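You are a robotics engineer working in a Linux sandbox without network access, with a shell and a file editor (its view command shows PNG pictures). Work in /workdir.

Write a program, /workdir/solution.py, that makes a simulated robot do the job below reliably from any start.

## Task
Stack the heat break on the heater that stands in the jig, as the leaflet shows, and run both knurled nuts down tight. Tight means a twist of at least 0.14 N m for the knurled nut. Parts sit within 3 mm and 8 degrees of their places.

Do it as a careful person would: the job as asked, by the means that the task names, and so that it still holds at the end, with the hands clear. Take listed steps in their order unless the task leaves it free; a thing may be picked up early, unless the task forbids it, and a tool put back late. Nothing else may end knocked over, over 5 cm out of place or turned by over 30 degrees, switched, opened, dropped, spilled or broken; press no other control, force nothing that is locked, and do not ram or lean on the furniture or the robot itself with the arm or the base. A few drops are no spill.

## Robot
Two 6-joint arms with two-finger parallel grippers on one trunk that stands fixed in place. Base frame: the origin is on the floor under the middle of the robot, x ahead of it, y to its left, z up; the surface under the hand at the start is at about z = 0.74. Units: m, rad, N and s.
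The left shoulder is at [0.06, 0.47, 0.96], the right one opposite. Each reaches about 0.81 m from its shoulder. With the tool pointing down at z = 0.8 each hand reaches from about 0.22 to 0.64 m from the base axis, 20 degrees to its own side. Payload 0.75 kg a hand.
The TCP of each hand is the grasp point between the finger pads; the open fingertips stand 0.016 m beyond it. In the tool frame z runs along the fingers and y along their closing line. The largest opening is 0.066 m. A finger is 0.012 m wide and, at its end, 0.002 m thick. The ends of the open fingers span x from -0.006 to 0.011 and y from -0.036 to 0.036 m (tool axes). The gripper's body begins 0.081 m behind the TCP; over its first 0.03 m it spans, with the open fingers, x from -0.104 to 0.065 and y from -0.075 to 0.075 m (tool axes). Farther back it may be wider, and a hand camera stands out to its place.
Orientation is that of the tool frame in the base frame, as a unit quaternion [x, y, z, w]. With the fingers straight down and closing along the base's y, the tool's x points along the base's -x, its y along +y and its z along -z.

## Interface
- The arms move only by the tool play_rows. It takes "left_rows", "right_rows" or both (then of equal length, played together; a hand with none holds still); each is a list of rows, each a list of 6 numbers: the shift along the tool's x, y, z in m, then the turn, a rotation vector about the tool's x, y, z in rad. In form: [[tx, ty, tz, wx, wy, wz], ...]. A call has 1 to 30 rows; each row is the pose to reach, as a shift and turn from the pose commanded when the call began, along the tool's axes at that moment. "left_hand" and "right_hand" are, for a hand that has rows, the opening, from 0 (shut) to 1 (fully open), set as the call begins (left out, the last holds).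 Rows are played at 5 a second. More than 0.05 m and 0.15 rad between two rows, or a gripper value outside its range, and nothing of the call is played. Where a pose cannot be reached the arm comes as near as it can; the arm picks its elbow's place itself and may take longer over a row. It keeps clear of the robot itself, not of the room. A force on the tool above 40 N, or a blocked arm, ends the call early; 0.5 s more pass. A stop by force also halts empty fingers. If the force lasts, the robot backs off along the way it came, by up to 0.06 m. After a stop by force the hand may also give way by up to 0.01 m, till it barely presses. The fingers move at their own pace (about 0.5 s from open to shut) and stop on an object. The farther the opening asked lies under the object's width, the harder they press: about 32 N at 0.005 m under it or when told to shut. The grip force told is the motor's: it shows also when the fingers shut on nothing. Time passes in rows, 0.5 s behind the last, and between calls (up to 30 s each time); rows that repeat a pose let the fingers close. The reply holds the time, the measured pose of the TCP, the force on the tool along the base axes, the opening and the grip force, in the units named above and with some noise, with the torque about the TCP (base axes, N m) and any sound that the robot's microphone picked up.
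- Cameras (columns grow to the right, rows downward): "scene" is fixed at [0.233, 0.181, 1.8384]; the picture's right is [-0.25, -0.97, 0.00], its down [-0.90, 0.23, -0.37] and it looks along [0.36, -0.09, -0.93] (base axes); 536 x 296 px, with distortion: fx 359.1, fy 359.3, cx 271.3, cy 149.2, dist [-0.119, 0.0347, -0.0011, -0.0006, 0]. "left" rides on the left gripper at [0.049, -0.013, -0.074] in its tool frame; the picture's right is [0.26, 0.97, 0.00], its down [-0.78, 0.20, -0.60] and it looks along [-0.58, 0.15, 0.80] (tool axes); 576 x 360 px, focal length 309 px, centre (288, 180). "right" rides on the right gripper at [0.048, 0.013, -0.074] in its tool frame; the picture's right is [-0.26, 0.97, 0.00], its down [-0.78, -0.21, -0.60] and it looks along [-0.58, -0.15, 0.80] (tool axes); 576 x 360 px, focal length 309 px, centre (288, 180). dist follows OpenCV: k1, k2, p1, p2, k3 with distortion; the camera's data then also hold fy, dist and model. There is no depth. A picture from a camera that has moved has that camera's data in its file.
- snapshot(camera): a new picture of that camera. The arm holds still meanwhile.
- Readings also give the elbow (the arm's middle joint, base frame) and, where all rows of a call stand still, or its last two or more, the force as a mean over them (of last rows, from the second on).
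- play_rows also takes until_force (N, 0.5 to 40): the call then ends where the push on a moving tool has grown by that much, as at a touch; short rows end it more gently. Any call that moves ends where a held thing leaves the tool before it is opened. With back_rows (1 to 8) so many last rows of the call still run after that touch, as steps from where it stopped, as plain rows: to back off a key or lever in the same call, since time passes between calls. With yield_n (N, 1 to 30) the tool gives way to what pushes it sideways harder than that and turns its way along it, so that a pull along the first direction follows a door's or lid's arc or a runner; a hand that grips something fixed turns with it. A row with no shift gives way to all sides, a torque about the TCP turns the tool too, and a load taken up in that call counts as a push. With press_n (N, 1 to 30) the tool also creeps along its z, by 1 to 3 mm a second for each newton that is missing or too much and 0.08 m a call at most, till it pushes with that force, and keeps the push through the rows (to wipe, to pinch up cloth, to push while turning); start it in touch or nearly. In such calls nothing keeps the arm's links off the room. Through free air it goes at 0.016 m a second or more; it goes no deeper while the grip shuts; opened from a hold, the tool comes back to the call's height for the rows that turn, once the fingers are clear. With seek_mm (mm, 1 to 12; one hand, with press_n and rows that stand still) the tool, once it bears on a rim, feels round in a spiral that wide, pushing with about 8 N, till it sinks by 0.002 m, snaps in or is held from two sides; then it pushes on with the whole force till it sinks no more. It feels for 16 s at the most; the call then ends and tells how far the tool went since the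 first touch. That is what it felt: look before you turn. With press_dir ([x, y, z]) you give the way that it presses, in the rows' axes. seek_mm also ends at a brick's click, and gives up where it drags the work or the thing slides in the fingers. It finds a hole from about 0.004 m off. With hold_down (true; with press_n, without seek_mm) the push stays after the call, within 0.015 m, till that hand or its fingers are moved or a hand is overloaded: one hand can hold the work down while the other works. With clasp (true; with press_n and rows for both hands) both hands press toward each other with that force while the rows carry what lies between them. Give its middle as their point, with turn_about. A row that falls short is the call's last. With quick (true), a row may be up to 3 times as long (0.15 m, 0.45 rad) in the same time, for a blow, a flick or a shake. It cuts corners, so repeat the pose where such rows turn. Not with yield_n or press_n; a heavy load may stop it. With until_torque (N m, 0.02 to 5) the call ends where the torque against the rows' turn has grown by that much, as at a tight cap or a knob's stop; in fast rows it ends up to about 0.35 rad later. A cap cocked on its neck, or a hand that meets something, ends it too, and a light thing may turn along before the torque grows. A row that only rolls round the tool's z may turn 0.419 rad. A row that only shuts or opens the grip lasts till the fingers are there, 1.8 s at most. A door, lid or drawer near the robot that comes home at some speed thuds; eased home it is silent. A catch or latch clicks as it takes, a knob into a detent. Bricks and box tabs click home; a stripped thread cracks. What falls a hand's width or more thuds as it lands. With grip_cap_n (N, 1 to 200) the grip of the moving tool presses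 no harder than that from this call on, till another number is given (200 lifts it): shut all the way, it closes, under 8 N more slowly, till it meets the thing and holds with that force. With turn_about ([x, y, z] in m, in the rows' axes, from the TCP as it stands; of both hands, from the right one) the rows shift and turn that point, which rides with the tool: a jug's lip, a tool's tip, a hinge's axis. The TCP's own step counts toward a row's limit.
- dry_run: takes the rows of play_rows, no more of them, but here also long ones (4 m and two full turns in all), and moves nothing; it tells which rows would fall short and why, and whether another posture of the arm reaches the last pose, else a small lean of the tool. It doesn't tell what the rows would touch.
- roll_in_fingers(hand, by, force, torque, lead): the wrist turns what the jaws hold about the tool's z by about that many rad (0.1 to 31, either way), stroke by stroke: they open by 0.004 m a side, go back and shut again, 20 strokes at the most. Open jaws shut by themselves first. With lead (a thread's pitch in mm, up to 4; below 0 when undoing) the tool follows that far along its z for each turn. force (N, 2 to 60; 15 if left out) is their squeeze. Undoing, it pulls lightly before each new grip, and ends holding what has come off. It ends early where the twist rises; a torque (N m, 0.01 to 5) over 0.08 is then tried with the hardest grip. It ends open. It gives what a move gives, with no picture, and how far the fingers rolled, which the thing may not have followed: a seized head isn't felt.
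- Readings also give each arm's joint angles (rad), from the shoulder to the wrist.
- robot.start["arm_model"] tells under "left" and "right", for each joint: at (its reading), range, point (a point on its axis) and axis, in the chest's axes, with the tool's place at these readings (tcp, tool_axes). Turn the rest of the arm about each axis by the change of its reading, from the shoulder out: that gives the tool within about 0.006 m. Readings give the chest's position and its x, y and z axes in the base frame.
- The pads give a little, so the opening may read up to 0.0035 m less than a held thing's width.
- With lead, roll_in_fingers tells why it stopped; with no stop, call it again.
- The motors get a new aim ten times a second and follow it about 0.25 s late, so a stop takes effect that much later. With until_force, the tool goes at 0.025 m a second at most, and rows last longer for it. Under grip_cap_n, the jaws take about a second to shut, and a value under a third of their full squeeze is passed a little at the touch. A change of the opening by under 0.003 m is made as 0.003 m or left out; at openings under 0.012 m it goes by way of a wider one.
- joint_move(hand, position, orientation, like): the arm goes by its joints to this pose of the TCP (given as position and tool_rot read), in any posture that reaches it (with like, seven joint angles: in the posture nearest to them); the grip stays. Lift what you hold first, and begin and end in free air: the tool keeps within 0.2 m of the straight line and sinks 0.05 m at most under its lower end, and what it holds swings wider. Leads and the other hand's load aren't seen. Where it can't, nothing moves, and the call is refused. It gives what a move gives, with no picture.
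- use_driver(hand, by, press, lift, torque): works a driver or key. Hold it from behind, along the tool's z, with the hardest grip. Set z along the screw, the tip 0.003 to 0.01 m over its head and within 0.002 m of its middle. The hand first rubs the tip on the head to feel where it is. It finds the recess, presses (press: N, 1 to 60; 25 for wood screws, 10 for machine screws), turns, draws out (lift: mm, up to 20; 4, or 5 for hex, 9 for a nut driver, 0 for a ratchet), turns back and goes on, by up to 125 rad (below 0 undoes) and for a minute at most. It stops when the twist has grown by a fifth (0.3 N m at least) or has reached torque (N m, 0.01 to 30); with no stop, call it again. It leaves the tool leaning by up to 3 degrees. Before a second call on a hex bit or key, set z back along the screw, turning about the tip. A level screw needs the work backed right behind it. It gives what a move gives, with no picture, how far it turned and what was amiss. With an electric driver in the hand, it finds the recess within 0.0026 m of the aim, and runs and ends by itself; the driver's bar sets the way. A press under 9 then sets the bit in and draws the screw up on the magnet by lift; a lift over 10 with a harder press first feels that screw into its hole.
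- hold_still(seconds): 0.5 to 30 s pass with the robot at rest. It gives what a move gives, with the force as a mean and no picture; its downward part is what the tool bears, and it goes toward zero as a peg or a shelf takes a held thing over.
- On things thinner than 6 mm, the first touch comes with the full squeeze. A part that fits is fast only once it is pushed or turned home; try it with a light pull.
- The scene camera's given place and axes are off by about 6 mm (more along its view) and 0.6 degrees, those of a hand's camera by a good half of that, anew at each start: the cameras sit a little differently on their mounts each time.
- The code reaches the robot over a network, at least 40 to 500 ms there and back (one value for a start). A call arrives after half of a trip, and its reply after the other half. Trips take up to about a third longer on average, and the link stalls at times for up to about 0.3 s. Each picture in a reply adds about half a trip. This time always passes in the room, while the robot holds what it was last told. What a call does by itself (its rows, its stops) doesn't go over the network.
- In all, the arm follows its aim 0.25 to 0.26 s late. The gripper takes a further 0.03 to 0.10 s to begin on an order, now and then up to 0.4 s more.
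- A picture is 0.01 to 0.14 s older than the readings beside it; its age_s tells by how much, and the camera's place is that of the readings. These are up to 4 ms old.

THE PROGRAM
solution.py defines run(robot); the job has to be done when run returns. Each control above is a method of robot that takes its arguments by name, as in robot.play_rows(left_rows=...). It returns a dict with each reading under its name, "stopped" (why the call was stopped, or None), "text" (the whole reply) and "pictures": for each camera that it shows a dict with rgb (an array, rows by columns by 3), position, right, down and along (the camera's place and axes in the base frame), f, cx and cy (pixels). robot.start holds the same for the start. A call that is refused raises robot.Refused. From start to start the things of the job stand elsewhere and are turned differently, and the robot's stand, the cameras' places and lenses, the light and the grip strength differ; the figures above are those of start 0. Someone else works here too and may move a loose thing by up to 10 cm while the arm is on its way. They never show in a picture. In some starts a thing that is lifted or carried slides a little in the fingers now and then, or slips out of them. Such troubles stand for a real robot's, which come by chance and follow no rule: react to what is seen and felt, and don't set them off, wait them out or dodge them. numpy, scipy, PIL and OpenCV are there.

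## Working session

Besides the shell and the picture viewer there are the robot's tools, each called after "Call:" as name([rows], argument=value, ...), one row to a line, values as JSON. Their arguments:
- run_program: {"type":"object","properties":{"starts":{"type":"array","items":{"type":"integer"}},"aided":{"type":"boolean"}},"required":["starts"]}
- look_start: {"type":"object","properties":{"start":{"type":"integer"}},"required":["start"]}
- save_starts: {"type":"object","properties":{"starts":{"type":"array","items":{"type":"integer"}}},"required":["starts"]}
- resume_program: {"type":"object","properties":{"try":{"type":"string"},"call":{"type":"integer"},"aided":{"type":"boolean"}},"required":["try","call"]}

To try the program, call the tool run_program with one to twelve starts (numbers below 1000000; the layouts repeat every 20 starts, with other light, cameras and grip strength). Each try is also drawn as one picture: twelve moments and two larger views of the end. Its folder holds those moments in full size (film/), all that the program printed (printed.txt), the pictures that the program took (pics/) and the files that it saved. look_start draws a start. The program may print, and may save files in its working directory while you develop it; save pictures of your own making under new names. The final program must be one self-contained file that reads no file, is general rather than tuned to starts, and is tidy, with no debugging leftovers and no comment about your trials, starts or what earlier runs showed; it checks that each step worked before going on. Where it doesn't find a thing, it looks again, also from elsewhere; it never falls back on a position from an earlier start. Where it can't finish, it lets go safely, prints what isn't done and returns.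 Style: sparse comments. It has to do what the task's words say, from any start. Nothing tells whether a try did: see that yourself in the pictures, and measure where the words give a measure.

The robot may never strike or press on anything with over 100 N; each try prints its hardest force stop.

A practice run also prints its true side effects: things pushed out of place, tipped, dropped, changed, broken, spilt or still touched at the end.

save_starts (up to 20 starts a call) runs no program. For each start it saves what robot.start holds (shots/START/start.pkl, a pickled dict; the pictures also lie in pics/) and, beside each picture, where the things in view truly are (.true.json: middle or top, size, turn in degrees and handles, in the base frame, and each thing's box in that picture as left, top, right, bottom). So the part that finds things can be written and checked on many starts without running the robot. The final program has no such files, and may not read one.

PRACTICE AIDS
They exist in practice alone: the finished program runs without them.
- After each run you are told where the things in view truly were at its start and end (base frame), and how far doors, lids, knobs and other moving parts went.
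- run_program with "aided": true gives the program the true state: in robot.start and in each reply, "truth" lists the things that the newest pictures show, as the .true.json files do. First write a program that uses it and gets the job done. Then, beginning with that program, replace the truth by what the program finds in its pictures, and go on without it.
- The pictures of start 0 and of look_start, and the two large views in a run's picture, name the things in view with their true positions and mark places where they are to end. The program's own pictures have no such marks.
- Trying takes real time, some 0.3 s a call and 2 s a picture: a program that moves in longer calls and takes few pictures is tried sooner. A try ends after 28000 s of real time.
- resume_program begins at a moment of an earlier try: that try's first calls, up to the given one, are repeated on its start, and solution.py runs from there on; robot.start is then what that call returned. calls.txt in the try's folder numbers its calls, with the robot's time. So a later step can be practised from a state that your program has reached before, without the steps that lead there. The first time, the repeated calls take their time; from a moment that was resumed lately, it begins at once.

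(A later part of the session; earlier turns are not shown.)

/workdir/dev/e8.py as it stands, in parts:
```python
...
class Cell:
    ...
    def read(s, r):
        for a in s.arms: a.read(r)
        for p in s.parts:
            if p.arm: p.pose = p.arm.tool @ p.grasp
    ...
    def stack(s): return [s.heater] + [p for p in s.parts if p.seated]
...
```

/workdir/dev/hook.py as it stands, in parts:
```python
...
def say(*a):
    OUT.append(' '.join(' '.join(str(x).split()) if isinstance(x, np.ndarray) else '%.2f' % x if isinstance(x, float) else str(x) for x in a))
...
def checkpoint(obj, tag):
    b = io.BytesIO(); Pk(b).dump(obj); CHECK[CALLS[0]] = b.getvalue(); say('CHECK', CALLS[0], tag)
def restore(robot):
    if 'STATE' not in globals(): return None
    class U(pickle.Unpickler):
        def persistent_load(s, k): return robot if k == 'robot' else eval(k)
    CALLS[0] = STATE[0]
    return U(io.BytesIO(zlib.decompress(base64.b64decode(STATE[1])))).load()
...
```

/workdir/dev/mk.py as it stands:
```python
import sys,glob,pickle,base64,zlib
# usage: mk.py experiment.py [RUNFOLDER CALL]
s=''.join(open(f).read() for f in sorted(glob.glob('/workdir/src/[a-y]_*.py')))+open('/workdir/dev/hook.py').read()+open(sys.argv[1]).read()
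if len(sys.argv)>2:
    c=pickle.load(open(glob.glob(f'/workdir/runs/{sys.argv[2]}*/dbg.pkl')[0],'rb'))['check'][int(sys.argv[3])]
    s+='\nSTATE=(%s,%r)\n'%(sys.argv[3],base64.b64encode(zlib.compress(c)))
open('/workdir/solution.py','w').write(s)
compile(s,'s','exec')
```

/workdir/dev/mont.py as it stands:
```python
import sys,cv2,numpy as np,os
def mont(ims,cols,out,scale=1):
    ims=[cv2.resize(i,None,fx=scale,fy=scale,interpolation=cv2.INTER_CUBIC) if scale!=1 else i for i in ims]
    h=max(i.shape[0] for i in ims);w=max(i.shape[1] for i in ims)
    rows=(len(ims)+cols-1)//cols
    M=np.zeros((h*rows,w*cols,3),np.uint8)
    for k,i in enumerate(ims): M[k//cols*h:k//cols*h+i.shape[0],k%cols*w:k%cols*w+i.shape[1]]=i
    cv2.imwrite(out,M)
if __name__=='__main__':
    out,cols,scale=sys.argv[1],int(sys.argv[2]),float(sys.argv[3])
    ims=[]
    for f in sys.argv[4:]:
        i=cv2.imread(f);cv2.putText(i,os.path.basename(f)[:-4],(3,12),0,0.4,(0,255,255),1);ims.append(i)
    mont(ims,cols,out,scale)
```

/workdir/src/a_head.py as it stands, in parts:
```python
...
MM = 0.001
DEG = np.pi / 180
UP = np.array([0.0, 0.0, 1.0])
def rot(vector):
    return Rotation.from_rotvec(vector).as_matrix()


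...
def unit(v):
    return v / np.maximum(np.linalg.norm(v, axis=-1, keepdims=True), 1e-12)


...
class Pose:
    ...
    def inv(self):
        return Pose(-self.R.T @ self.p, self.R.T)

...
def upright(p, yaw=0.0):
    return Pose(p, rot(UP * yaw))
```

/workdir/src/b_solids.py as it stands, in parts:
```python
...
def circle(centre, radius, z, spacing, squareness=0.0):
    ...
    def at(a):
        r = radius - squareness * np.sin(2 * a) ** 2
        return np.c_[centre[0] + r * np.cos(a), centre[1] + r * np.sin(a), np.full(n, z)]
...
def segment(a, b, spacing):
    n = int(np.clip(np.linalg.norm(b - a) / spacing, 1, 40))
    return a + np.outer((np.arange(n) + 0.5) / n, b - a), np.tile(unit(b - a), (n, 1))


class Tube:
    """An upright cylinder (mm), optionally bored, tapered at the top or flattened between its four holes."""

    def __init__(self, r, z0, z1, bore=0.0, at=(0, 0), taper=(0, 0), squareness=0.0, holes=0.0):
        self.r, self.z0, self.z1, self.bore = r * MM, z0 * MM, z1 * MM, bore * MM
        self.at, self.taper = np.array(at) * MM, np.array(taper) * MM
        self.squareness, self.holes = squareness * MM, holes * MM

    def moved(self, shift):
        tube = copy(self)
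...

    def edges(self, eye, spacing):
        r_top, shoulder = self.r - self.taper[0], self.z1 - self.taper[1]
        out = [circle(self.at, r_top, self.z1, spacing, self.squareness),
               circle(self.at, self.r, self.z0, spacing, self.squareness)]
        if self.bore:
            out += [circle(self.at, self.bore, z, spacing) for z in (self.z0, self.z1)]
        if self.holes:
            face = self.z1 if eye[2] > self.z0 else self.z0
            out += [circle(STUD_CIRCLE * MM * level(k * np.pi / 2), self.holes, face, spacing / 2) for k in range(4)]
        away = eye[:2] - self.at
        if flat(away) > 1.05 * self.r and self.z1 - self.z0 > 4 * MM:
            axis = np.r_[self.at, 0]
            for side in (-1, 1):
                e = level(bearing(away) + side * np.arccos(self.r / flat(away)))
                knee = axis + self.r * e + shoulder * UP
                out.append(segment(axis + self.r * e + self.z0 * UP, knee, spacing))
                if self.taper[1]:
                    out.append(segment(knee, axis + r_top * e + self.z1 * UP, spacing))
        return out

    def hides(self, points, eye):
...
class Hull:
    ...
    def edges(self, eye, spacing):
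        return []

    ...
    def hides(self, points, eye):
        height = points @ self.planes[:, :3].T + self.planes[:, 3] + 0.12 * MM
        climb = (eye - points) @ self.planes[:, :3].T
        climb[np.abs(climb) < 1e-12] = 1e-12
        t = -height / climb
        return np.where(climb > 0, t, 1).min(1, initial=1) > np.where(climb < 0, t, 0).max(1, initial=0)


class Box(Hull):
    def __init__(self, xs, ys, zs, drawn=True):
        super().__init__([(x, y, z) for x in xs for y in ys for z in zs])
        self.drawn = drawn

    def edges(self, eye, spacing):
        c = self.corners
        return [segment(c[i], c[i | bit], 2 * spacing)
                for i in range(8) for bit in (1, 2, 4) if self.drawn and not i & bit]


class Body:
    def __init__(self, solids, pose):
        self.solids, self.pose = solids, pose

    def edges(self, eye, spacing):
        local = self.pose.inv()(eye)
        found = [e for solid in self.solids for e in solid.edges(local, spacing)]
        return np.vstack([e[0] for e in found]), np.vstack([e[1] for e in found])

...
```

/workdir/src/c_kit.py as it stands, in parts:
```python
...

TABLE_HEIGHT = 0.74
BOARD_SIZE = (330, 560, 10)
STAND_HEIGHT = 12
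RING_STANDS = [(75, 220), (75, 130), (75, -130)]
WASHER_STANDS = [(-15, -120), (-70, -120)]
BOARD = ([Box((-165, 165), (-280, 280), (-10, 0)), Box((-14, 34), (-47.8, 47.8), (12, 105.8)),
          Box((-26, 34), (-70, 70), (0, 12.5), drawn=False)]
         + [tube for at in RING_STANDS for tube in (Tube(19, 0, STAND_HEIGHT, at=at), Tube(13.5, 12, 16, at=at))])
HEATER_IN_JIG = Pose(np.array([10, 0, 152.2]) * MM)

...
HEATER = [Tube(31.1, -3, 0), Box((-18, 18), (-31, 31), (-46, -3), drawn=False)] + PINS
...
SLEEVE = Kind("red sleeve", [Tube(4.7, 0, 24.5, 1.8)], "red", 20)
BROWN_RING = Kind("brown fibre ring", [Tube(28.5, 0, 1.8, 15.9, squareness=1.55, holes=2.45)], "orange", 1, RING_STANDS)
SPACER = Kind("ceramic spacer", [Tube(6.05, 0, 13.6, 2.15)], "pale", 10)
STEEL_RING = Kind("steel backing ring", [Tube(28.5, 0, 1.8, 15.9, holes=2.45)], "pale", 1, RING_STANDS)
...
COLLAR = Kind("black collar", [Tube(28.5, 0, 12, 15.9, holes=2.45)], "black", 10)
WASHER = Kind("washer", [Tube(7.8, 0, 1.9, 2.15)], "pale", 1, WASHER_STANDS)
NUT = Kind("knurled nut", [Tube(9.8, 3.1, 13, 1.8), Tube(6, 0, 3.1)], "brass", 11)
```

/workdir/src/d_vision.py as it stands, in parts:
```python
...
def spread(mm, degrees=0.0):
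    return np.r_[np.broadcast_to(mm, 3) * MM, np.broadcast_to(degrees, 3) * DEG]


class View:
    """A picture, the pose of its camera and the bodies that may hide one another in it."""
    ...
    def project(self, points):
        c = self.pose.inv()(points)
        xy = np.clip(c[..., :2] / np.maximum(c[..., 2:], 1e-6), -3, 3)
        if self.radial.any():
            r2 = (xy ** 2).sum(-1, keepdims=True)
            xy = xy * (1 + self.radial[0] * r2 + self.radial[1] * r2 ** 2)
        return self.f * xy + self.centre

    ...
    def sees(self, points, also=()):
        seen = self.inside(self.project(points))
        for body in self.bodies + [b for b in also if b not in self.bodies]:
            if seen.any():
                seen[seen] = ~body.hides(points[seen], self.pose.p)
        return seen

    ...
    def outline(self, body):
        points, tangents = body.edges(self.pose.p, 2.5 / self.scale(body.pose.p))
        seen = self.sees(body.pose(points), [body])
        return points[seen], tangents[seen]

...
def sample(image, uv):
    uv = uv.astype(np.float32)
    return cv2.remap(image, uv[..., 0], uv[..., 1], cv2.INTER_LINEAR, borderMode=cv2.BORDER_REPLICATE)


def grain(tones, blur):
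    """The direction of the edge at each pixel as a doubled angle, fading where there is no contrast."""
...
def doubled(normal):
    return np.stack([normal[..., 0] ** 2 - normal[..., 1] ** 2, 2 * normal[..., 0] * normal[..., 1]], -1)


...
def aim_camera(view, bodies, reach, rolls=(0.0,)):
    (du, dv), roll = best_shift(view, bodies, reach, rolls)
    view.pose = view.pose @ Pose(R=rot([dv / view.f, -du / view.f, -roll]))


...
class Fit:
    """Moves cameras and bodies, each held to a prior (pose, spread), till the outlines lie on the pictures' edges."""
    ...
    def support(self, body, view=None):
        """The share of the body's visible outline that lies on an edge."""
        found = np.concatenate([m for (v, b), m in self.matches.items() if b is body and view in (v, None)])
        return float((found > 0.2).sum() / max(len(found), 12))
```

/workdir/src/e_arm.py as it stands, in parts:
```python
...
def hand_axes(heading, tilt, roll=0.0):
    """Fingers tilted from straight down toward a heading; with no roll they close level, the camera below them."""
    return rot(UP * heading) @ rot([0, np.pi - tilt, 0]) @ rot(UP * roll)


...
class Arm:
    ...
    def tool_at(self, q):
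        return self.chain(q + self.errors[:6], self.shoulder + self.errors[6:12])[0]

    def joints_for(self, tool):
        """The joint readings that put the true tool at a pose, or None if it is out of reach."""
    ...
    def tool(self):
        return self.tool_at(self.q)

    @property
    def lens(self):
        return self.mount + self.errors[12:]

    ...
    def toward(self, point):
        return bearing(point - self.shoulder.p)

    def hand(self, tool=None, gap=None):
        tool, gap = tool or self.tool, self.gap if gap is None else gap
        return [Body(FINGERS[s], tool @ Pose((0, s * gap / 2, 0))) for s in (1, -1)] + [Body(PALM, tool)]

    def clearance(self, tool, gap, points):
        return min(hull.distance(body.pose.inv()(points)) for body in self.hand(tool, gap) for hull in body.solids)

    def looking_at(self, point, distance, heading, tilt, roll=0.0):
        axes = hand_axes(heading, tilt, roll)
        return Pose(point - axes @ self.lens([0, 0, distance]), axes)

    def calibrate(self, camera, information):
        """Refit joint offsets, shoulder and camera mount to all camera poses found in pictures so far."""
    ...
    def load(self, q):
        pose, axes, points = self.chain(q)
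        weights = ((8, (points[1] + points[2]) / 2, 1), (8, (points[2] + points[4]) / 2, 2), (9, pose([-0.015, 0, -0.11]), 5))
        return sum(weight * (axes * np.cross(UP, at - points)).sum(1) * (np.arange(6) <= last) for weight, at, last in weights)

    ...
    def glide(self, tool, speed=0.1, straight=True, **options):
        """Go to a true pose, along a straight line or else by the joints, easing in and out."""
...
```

```bash
cd /workdir
cat >> src/d_vision.py <<'EOF'

class Plan:
    """Lays pictures out on level planes, as seen from straight above, to search them for a body's outline."""

    def __init__(self, views, middle, reach, cell):
        self.views, self.cell, self.fields = views, cell, {}
        xs, ys = (m + np.arange(-r, r, cell) for m, r in zip(middle[:2], reach))
        self.grid = np.stack([*np.meshgrid(xs, ys), np.zeros((len(ys), len(xs)))], -1)

    def field(self, z):
        z = round(z / (2 * self.cell)) * 2 * self.cell
        if z not in self.fields:
            size = self.grid.shape[1::-1]
            coarse = cv2.resize(self.grid, None, fx=0.2, fy=0.2) + UP * z
            total, count = 0.0, 0.7
            for view in self.views:
                seen = view.sees(coarse.reshape(-1, 3)).reshape(coarse.shape[:2])
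                seen = cv2.resize(seen.astype(np.float32), size)[..., None]
                total = total + seen * grain(sample(view.tones, view.project(self.grid + UP * z)), 1.2)
                count = count + seen
            self.fields[z] = total / count
        return self.fields[z]

    def scores(self, body):
        """How well a body that stands over the origin would match at each point of the grid."""
        eye = body.pose.p + UP * 10
        points, tangents = body.edges(eye, self.cell)
        points, tangents = body.pose(points), tangents @ body.pose.R.T
        seen = ~body.hides(points, eye) & (np.abs(tangents[:, 2]) < 0.8)
        points, normals = points[seen], unit(tangents[seen, 1::-1] * [1, -1])
        cells = np.rint(points[:, :2] / self.cell).astype(int)
        half = np.abs(cells).max()
        kernel = np.zeros((2 * half + 1, 2 * half + 1, 2), np.float32)
        np.add.at(kernel, (cells[:, 1] + half, cells[:, 0] + half), doubled(normals) / len(points))
        field = self.field(np.percentile(points[:, 2], 70))
        return sum(cv2.filter2D(field[..., i], -1, kernel[..., i], borderType=cv2.BORDER_CONSTANT) for i in range(2))

    def matches(self, solids, attitudes, count, allowed=True):
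        scores = np.array([self.scores(Body(solids, attitude)) for attitude in attitudes])
        best = scores.max(0) * allowed
        rows, columns = np.nonzero((best == cv2.dilate(best, np.ones((15, 15)))) & (best > 0.05))
        order = np.argsort(-best[rows, columns])[:count]
        return [attitudes[scores[:, r, c].argmax()] + self.grid[r, c] for r, c in zip(rows[order], columns[order])]

EOF
python3 - <<'EOF'
p='/workdir/src/b_solids.py'; s=open(p).read()
s=s.replace("np.linalg.norm(b - a) / spacing, 1, 40)","np.linalg.norm(b - a) / spacing, 1, 60)")
open(p,'w').write(s)
p='/workdir/src/c_kit.py'; s=open(p).read()
s=s.replace('''Tube(13.5, 12, 16, at=at))])''','''Tube(13.5, 12, 16, at=at))]
         + [Tube(4, 0, STAND_HEIGHT, at=at) for at in WASHER_STANDS])''')
open(p,'w').write(s)
EOF
cat > dev/lib.py <<'EOF'
import glob,sys
sys.path.insert(0,'/workdir/dev')
exec(''.join(open(f).read() for f in sorted(glob.glob('/workdir/src/[a-y]_*.py')))+open('/workdir/dev/hook.py').read())
from mont import mont
def draw(v, bodies, sc=2, tag='', crop=None):
    im=cv2.resize(v.rgb[:,:,::-1].astype(np.uint8),None,fx=sc,fy=sc,interpolation=cv2.INTER_CUBIC)
    for k,b in enumerate(bodies):
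        for u in (v.project(b.pose(v.outline(b)[0]))+.5)*sc-.5: cv2.circle(im,(int(round(u[0])),int(round(u[1]))),0 if sc<2.5 else 1,(0,255,255) if k==len(bodies)-1 else (255,0,255),-1)
    if crop:
        c=v.project(bodies[-1].pose.p)*sc; w=int(crop*sc)
        x=int(np.clip(c[0]-w/2,0,im.shape[1]-w));y=int(np.clip(c[1]-w/2,0,im.shape[0]-w));im=im[y:y+w,x:x+w].copy()
    cv2.putText(im,str(tag),(3,12),0,0.45,(0,255,255),1)
    return im
EOF
cat > dev/t.py <<'EOF'
exec(open('/workdir/dev/lib.py').read())
ims=[]
for n in range(20):
    st=pickle.load(open(f'/workdir/shots/{n}/start.pkl','rb'))
    v=View(st['pictures']['scene']); t=time.time()
    pl=Plan([v],(.55,0),(.5,.7),5*MM)
    ms=pl.matches(BOARD[:1],[upright(UP*.75,y) for y in np.arange(-89,90,2)*DEG],3)
    out=[]
    for m in ms:
        for fl in (0,np.pi):
            b=Body(BOARD,m@upright([0,0,0],fl)); f=Fit([v],[b],{b:(b.pose,spread((20,20,5),(.5,.5,3)))},(2.5,1.5,1,.7))
            out.append((round(f.support(b),2),((b.pose.p-[.544,-.008,.75])/MM).round().astype(int).tolist(),round(b.pose.yaw/DEG)))
            if len(out)==1: ims.append(draw(v,[b],1,n))
    print(n,round(time.time()-t,1),out[:2],[o[0] for o in out[2:]])
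mont(ims[:12],3,'/workdir/pics/m.png')
EOF
python3 dev/t.py
```

```text
0 1.3 [(0.79, [-6, 6, -15], 0), (0.58, [-6, 6, -13], 180)] [0.35, 0.33, 0.36, 0.25]
1 1.0 [(0.83, [14, 11, 4], 0), (0.53, [27, -1, -2], 180)] [0.35, 0.27, 0.31, 0.36]
2 1.1 [(0.76, [-8, 4, -8], 0), (0.47, [-8, -4, -9], 180)] [0.25, 0.26, 0.28, 0.2]
3 0.9 [(0.59, [-6, 8, -4], -1), (0.38, [-2, 4, -6], 179)] [0.39, 0.37, 0.32, 0.26]
4 1.0 [(0.75, [-14, -9, -5], 0), (0.62, [-14, -9, -3], 179)] [0.18, 0.18, 0.34, 0.38]
5 0.9 [(0.86, [10, 8, 6], 0), (0.6, [8, 8, 7], 180)] [0.49, 0.46, 0.33, 0.3]
6 1.0 [(0.84, [12, 0, 8], 1), (0.57, [12, -9, 8], -179)] [0.5, 0.43, 0.27, 0.24]
7 1.0 [(0.63, [-3, -17, -1], 0), (0.39, [2, -29, -6], -180)] [0.36, 0.3, 0.3, 0.27]
8 0.9 [(0.82, [-3, 6, -2], 1), (0.63, [-3, 6, 0], -179)] [0.34, 0.37, 0.57, 0.45]
9 1.4 [(0.61, [-2, 12, -4], -1), (0.4, [-3, 20, 0], 180)] [0.25, 0.28, 0.36, 0.34]
10 1.4 [(0.67, [18, -5, 5], 0), (0.42, [16, 3, 9], 180)] [0.34, 0.33, 0.29, 0.33]
11 1.6 [(0.82, [-3, -13, 6], 0), (0.57, [-3, -13, 6], 180)] [0.25, 0.28, 0.46, 0.41]
12 1.1 [(0.59, [-21, -9, 0], -1), (0.44, [-12, -20, -6], 178)] [0.28, 0.28, 0.35, 0.33]
13 1.3 [(0.79, [9, -2, 10], 1), (0.51, [11, -11, 7], -179)] [0.23, 0.29, 0.28, 0.29]
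14 1.4 [(0.78, [3, 11, 0], 0), (0.49, [26, -25, -11], 178)] [0.32, 0.35, 0.39, 0.35]
15 1.4 [(0.78, [13, -7, -9], 0), (0.56, [13, -7, -7], -180)] [0.32, 0.31, 0.27, 0.2]
16 1.4 [(0.75, [0, 6, 2], 0), (0.49, [0, 6, 2], -180)] [0.32, 0.28, 0.36, 0.36]
17 1.4 [(0.75, [2, -5, -11], -1), (0.44, [1, 3, -5], 180)] [0.28, 0.29, 0.33, 0.32]
18 1.3 [(0.8, [-4, -11, 0], 0), (0.54, [-4, -11, 1], 180)] [0.27, 0.23, 0.48, 0.4]
19 0.9 [(0.82, [-7, -1, 4], 0), (0.62, [-7, -15, 3], 180)] [0.2, 0.24, 0.47, 0.44]
```

```bash
cd /workdir && cat > dev/shape.py <<'EOF'
exec(open('/workdir/dev/lib.py').read())
exec(open('/workdir/dev/cell0.py').read())
from scipy.optimize import minimize
D=[pickle.load(open(f'/workdir/runs/{r}_start1/dbg.pkl','rb')) for r in ('011','012')]
STATE=(0,base64.b64encode(zlib.compress(D[0]['check'][42]))); c=restore(None)
class Ch(Tube):
    ch=0
    def edges(s,eye,sp):
        o=Tube.edges(s,eye,sp)
        o[0]=circle(s.at,s.r-s.ch,s.z1,sp,s.squareness); o[1]=circle(s.at,s.r-s.ch,s.z0,sp,s.squareness); return o
def mk(d):
    rgb=cv2.imdecode(d['png'],1)[:,:,::-1]; R=d['pose'][1]
    return View(dict(rgb=rgb,f=d['f'],cx=288,cy=180,right=R[:,0],down=R[:,1],along=R[:,2],position=d['pose'][0]))
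for kind,ai,x0 in ((SLEEVE,0,[4.7,0,24.5,1.8,0]),(SPACER,0,[6.05,0,13.6,2.15,0]),(WASHER,1,[7.8,0,1.9,2.15,0]),(NUT,1,[9.8,3.1,13,1.8,0])):
    sets=[]
    for L in (D[0]['log'],D[1]['log']):
        i=0
        while i<len(L)-1:
            d=L[i]
            if d['bodies'][-1][0]==kind.name and d['tag'] in('hover','near','look'):
                vs=[mk(d),mk(L[i+1])]; a=c.arms[ai]
                if d['tag']!='look':
                    for v in vs: v.bodies=a.hand(vs[0].pose@a.lens.inv(),kind.width-.7*MM)[:2]+[c.heater]
                sets.append((vs,upright(d['bodies'][-1][1]))); i+=1
            i+=1
    sets=sets[:6]
    def ev(x,show=False):
        t=Ch(x[0],x0[1],x[1],x[2]); t.ch=x[3]*MM; sc=[];le=[]
        for vs,p in sets:
            b=Body([t],p); f=Fit(vs,[b],{b:(p,spread(1,(4,4,0) if show else (.5,.5,0)))},(2,1,.7))
            sc.append(np.concatenate(list(f.matches.values())).mean()); le.append((b.pose-p)[3:5]/DEG)
        if show: print('   ',np.array(x),np.mean(sc).round(3),np.array(le).round(1).tolist())
        return -np.mean(sc)
    x=np.array([x0[0],x0[2],x0[3],0.]); print(kind.name); ev(x,1)
    r=minimize(ev,x,method='Nelder-Mead',options=dict(maxfev=70,initial_simplex=np.vstack([x,x+np.eye(4)*.3]))); ev(r.x,1)
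EOF
time python3 dev/shape.py
```

```text
red sleeve
    [ 4.7 24.5  1.8  0. ] 0.688 [[-1.5, -1.7], [0.2, 0.2], [0.2, 0.3], [-1.6, -1.9], [0.2, 0.6], [0.2, -0.2]]
    [ 4.72 24.43  1.02  0.04] 0.708 [[-1.5, -1.7], [0.5, 0.5], [0.4, 0.5], [-1.4, -1.7], [0.3, 0.8], [0.3, -0.2]]
ceramic spacer
    [ 6.05 13.6   2.15  0.  ] 0.62 [[-2.2, -2.0], [-1.8, -2.1], [-2.1, -2.7], [-1.9, -2.6], [-2.6, -1.9], [-2.7, -2.0]]
    [ 6.08 13.38  1.2   0.03] 0.661 [[-2.2, -2.0], [-1.8, -2.1], [-1.9, -2.7], [-1.8, -2.6], [-2.6, -2.0], [-2.5, -2.0]]
washer
    [7.8  1.9  2.15 0.  ] 0.563 [[0.5, -0.2], [-0.6, 1.2], [0.4, 1.3], [0.2, 0.1], [-0.1, 0.6], [-0.4, 0.7]]
    [7.8  2.03 2.14 0.32] 0.62 [[1.0, 0.0], [-0.6, 0.4], [0.3, 0.2], [1.1, -0.1], [-0.0, -0.1], [-0.2, 0.0]]
knurled nut
    [ 9.8 13.   1.8  0. ] 0.536 [[-0.9, -1.3], [-0.6, 1.1], [-0.6, 1.0]]
    [10.03 12.49  1.83  0.59] 0.601 [[0.0, -2.4], [0.0, -2.1], [-0.0, -2.2]]
real	0m28.948s
user	0m28.634s
sys	0m0.444s
```

```bash
cd /workdir && python3 - <<'EOF'
p='/workdir/src/b_solids.py'; s=open(p).read()
s=s.replace('''optionally bored, tapered at the top or flattened between its four holes."""''','''optionally bored, bevelled, tapered or flattened between its four holes."""''')
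s=s.replace('''squareness=0.0, holes=0.0):''','''squareness=0.0, holes=0.0, bevel=0.0):''')
s=s.replace('''self.squareness, self.holes = squareness * MM, holes * MM''','''self.squareness, self.holes, self.bevel = squareness * MM, holes * MM, bevel * MM''')
s=s.replace('''        out = [circle(self.at, r_top, self.z1, spacing, self.squareness),
               circle(self.at, self.r, self.z0, spacing, self.squareness)]
''','''        away = eye[:2] - self.at
        out = [circle(self.at, r_top - 0.4 * self.bevel, self.z1, spacing, self.squareness),
               circle(self.at, self.r - 0.4 * self.bevel, self.z0 + 0.5 * self.bevel, spacing, self.squareness)]
        rim = out[0][0]
        rim[:, 2] -= 0.5 * self.bevel * (1 + unit(rim[:, :2] - self.at) @ unit(away))
''').replace('''        away = eye[:2] - self.at
        if flat''','''        if flat''')
open(p,'w').write(s)
s=open('/workdir/dev/shape.py').read()
s=s.replace("t=Ch(x[0],x0[1],x[1],x[2]); t.ch=x[3]*MM;","t=Tube(x[0],x0[1],x[1],x[2],bevel=x[3]);").replace('x0[3],0.]','x0[3],0.5]').replace('24.5','24.8').replace('13.6','13.9').replace('9.8,3.1','10,3')
open('/workdir/dev/shape.py','w').write(s)
EOF
time python3 dev/shape.py
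```

```text
red sleeve
    [ 4.7 24.8  1.8  0.5] 0.677 [[-1.7, -2.0], [2.8, 2.1], [2.3, 1.9], [-2.3, -2.7], [0.2, 1.2], [-0.4, 0.6]]
    [ 4.74 25.47  0.43  0.91] 0.707 [[-0.9, -1.0], [2.6, 1.7], [2.1, 1.6], [-0.9, -1.0], [0.6, 1.4], [-0.5, -1.6]]
ceramic spacer
    [ 6.05 13.9   2.15  0.5 ] 0.588 [[-1.9, -1.8], [-1.7, -2.0], [-2.9, -1.2], [-0.7, 1.5], [-2.5, -1.5], [-2.6, -1.5]]
    [ 6.11 13.72  2.22  0.28] 0.63 [[-1.4, -1.4], [-1.1, -1.3], [-1.5, -1.9], [-1.4, -1.7], [-1.8, -1.3], [-2.0, -1.2]]
washer
    [7.8  1.9  2.15 0.5 ] 0.665 [[0.8, -0.6], [-0.8, 0.3], [0.0, 0.3], [0.6, -0.3], [-0.1, -0.1], [-0.4, 0.2]]
    [8.07 1.83 2.15 0.53] 0.669 [[0.2, -0.9], [-1.1, 0.7], [-0.2, 0.7], [0.1, 0.2], [-0.3, 0.2], [-0.7, 0.5]]
knurled nut
    [10.  13.   1.8  0.5] 0.704 [[-0.5, 0.8], [-0.3, 0.7], [-0.2, 0.8]]
    [ 9.97 12.73  1.96  0.81] 0.715 [[-0.4, 0.7], [-0.2, 0.4], [-0.1, 0.7]]
real	0m25.669s
user	0m25.493s
sys	0m0.352s
```

```bash
cd /workdir && python3 - <<'EOF'
p='/workdir/src/c_kit.py'; s=open(p).read()
s=s.replace('[Tube(9.8, 3.1, 13, 1.8), Tube(6, 0, 3.1)]','[Tube(10, 3, 12.9, 1.9, bevel=0.7), Tube(6, 0, 3.1)]').replace('Tube(7.8, 0, 1.9, 2.15)','Tube(8, 0, 1.9, 2.15, bevel=0.5)').replace('Tube(6.05, 0, 13.6, 2.15)','Tube(6.1, 0, 13.8, 2.15, bevel=0.3)')
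s=s.replace('''TABLE_HEIGHT = 0.74
BOARD_SIZE = (330, 560, 10)
''','''TABLE_TOP, BOARD_TOP = 740 * MM, 750 * MM
''')
open(p,'w').write(s)
p='/workdir/src/b_solids.py'; s=open(p).read()
s=s.replace('''    def edges(self, eye, spacing):
        r_top''','''    def cloud(self):
        heights = np.linspace(self.z0, self.z1, 2 + int((self.z1 - self.z0) / (5 * MM)))
        return np.vstack([circle(self.at, self.r, z, 4 * MM)[0] for z in heights])

    def edges(self, eye, spacing):
        r_top''')
s=s.replace('''        self.drawn = drawn

''','''        self.drawn = drawn

    def cloud(self):
        spans = [np.linspace(a, b, 2 + int((b - a) / (12 * MM))) for a, b in zip(self.corners[0], self.corners[-1])]
        return np.stack(np.meshgrid(*spans), -1).reshape(-1, 3)

''')
s=s.replace('''        self.solids, self.pose = solids, pose

''','''        self.solids, self.pose = solids, pose

    def cloud(self):
        return self.pose(np.vstack([solid.cloud() for solid in self.solids]))

''')
open(p,'w').write(s)
p='/workdir/src/e_arm.py'; s=open(p).read()
s=s.replace('''        return self.tool_at(self.q)

''','''        return self.tool_at(self.q)

    pose = tool

''')
open(p,'w').write(s)
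EOF
cat > src/f_cell.py <<'EOF'

# ---------------------------------------------------------------- what is where

class Part(Body):
    """A part of the kit, riding on the board, the heater or a hand."""

    def __init__(self, kind, pose, carrier):
        super().__init__(kind.solids, pose)
        self.kind = kind
        self.ride(carrier)

    def ride(self, carrier):
        self.carrier, self.offset = carrier, carrier.pose.inv() @ self.pose

    @property
    def middle(self):
        return self.pose(UP * self.kind.height / 2)


class Cell:
    def __init__(self, robot):
        self.robot = robot
        self.arms = [Arm(robot, side, self.read) for side in ("left", "right")]
        self.board, self.heater = Body(BOARD, Pose()), Body(HEATER, Pose())
        self.parts = []

    def read(self, reply):
        for arm in self.arms:
            arm.read(reply)
        self.update()

    def update(self):
        for part in self.parts:
            part.pose = part.carrier.pose @ part.offset

    def on(self, carrier):
        return [part for part in self.parts if part.carrier is carrier]

    def other(self, arm):
        return self.arms[arm is self.arms[0]]

    def view(self, arm=None):
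        name = arm.side if arm else "scene"
        picture = self.robot.snapshot(camera=name)["pictures"][name]
        hands = [body for a in self.arms for body in a.hand()[:2 if a is arm else 3]]
        return View(picture, arm and arm.camera, [self.board, self.heater] + self.parts + hands)

    def find_board(self, views):
        self.board.pose = self.heater.pose = Pose()
        attitudes = [upright(UP * BOARD_TOP, yaw) for yaw in np.arange(0, 180, 2) * DEG]
        fits = []
        for pose in Plan(views, (0.55, 0), (0.5, 0.7), 5 * MM).matches(BOARD[:1], attitudes, 3):
            for turn in (0, np.pi):
                board = Body(BOARD, pose @ Pose(R=rot(UP * turn)))
                fit = Fit(views, [board], {board: (board.pose, spread((20, 20, 2), (0.1, 0.1, 3)))})
                fits.append((fit.support(board), *board.pose.p[:2], board.pose.yaw))
        support, x, y, yaw = max(fits, default=np.zeros(4))
        self.board.pose = upright((x, y, BOARD_TOP), yaw)
        self.heater.pose = self.board.pose @ HEATER_IN_JIG
        return support > 0.45

    def sight(self, arm):
        """Take a picture of the kit and learn from it where the arm's camera truly is."""
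        view, kit = self.view(arm), [self.board, self.heater]
        reach, rolls = (24, 2) if arm.sightings else (70, 8)
        aim_camera(view, kit, reach, np.arange(-rolls, rolls + 1) * DEG)
        fit = Fit([view], kit, {view: (view.pose, spread(15, 4))}, (6, 4, 2.5, 1.5, 1, 0.7))
        if fit.support(self.board) < 0.6:
            return []
        arm.calibrate(view.pose, fit.information)
        return [view]

EOF
cat >> dev/hook.py <<'EOF'
def _vget(s):
    d = dict(s.__dict__); d['rgb'] = cv2.imencode('.png', s.rgb.astype(np.uint8))[1]; del d['tones']; return d
def _vset(s, d):
    s.__dict__.update(d); s.rgb = cv2.imdecode(d['rgb'], 1).astype(np.float32); r, g, b = cv2.split(s.rgb)
    s.tones = cv2.merge([0.3 * r + 0.55 * g + 0.15 * b, 0.9 * (r - g), 0.9 * ((r + g) / 2 - b)])
View.__getstate__, View.__setstate__ = _vget, _vset
EOF
cat > dev/e13.py <<'EOF'
def main(robot):
    say(time.time())
    c = Cell(robot); V = []
    def home(a): return Pose(a.shoulder.p + [.22, a.sign * .14, .12], hand_axes(a.sign * 20 * DEG, 0))
    for a in c.arms: a.glide(home(a), .2, False)
    S = c.view(); say(c.find_board([S]), c.board.pose.p, c.board.pose.yaw / DEG)
    for a in c.arms:
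        own = c.board.pose([0, -a.sign * 0.17, 0]); H = c.heater.pose([0, 0, 0.015])
        for pt, d, h, t, r in ((c.board.pose([0, -a.sign * .08, 0]), .45, 0, 0, 0), (own, .3, 20, -15, 35), (own, .3, -25, -15, -35), (own, .36, 10, 25, 140), (H, .24, 10, 60, 130), (H, .25, 0, 15, 0), (H, .18, 0, 38, 0), (own, .25, 0, 15, 0)):
            T = a.looking_at(pt, d, a.toward(pt) + a.sign * h * DEG, t * DEG, a.sign * r * DEG)
            if a.joints_for(T) is None: say('skip', d, h, t, r); continue
            a.glide(T, 0.2, False); p0 = a.camera; v = c.sight(a); V += [(a.side, a.q, x) for x in v]
            say(a.side, T.p, len(v), *[((x.pose - p0)[:3] / MM, (x.pose - p0)[3:] / DEG) for x in v])
        a.glide(home(a), .2, False)
    checkpoint((c, V, S), 'surveyed')
    say(time.time())
EOF
python3 dev/mk.py dev/e13.py
cat > dev/t.py <<'EOF'
exec(open('/workdir/dev/lib.py').read())
class Rb: start=pickle.load(open('/workdir/shots/1/start.pkl','rb'))
c=Cell(Rb); c.board.pose=Pose([.544,-.008,.75]); c.heater.pose=c.board.pose@HEATER_IN_JIG
ob=np.vstack([c.board.cloud(),c.heater.cloud()])
def home(a): return Pose(a.shoulder.p + [.22, a.sign * .14, .12], hand_axes(a.sign * 20 * DEG, 0))
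for a in c.arms:
    q0=a.joints_for(home(a)); print(a.sign,home(a).p,q0)
    own = c.board.pose([0, -a.sign * 0.17, 0]); H = c.heater.pose([0, 0, 0.015])
    for pt, d, h, t, r in ((c.board.pose([0, -a.sign * .08, 0]), .45, 0, 0, 0), (own, .3, 20, -15, 35), (own, .3, -25, -15, -35), (own, .36, 10, 25, 140), (H, .24, 10, 60, 130), (H, .25, 0, 15, 0), (H, .18, 0, 38, 0), (own, .25, 0, 15, 0)):
        T = a.looking_at(pt, d, a.toward(pt) + a.sign * h * DEG, t * DEG, a.sign * r * DEG); q=a.joints_for(T)
        print(T.p,q,q is not None and min(a.clearance(a.tool_at(q0+(q-q0)*s),.066,ob) for s in np.linspace(0,1,20)))
        if q is not None:q0=q
EOF
python3 dev/t.py
```

```text
-1.0 [0.28 0.33 1.08] [ 0.57 -0.32  1.84 -0.    1.63  0.22]
[0.34 0.16 1.04] [ 0.82  0.2   1.39 -0.    1.55  0.13] 0.1710090150773192
[0.44 0.13 0.93] [ 0.74  0.83  0.73 -0.05  1.85  0.43] 0.028594753784640395
[0.48 0.22 0.94] [ 0.51  0.68  0.96  0.1   1.75 -0.23] 0.028594753784640395
[0.53 0.08 1.01] [0.69 0.64 0.85 0.02 1.21 2.39] 0.06020214649113649
[0.47 0.01 1.04] [0.8  0.34 1.51 0.47 0.28 1.75] 0.0644332597574286
[0.45 0.06 1.01] [ 0.82  0.57  0.92 -0.01  1.39  0.05] 0.08336381924444143
[0.48 0.04 0.94] [ 0.8   0.49  1.42 -0.03  0.56  0.05] 0.046854466872357295
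[0.42 0.21 0.85] [ 0.63  0.35  1.88 -0.03  0.66  0.08] 0.045911651733596195
1.0 [ 0.28 -0.33  1.08] [ 0.57 -0.32  1.84 -0.    1.63  0.22]
[ 0.34 -0.18  1.04] [ 0.8   0.17  1.43 -0.    1.54  0.14] 0.17213372101686902
[ 0.44 -0.15  0.93] [ 0.72  0.78  0.8  -0.05  1.81  0.43] 0.02701724083469785
[ 0.48 -0.23  0.94] [ 0.48  0.65  1.01  0.1   1.72 -0.23] 0.02701724083469785
[ 0.53 -0.1   1.01] [0.66 0.59 0.93 0.02 1.18 2.39] 0.060746983490995374
[ 0.47 -0.03  1.04] [0.78 0.3  1.56 0.51 0.27 1.7 ] 0.06509009252662397
[ 0.45 -0.08  1.02] [ 0.8   0.52  0.99 -0.01  1.37  0.05] 0.08364589093854442
[ 0.48 -0.06  0.94] [ 0.78  0.46  1.47 -0.04  0.55  0.06] 0.04800877574418773
[ 0.42 -0.22  0.85] [ 0.61  0.33  1.91 -0.03  0.65  0.08] 0.04701352305708163
```

```bash
cd /workdir && sed -i 's/(own, .3, 20, -15, 35), (own, .3, -25, -15, -35)/(own, .34, 10, -10, 35), (own, .3, -25, -15, -35)/' dev/e13.py && python3 dev/mk.py dev/e13.py
```

```text
(no output)
```

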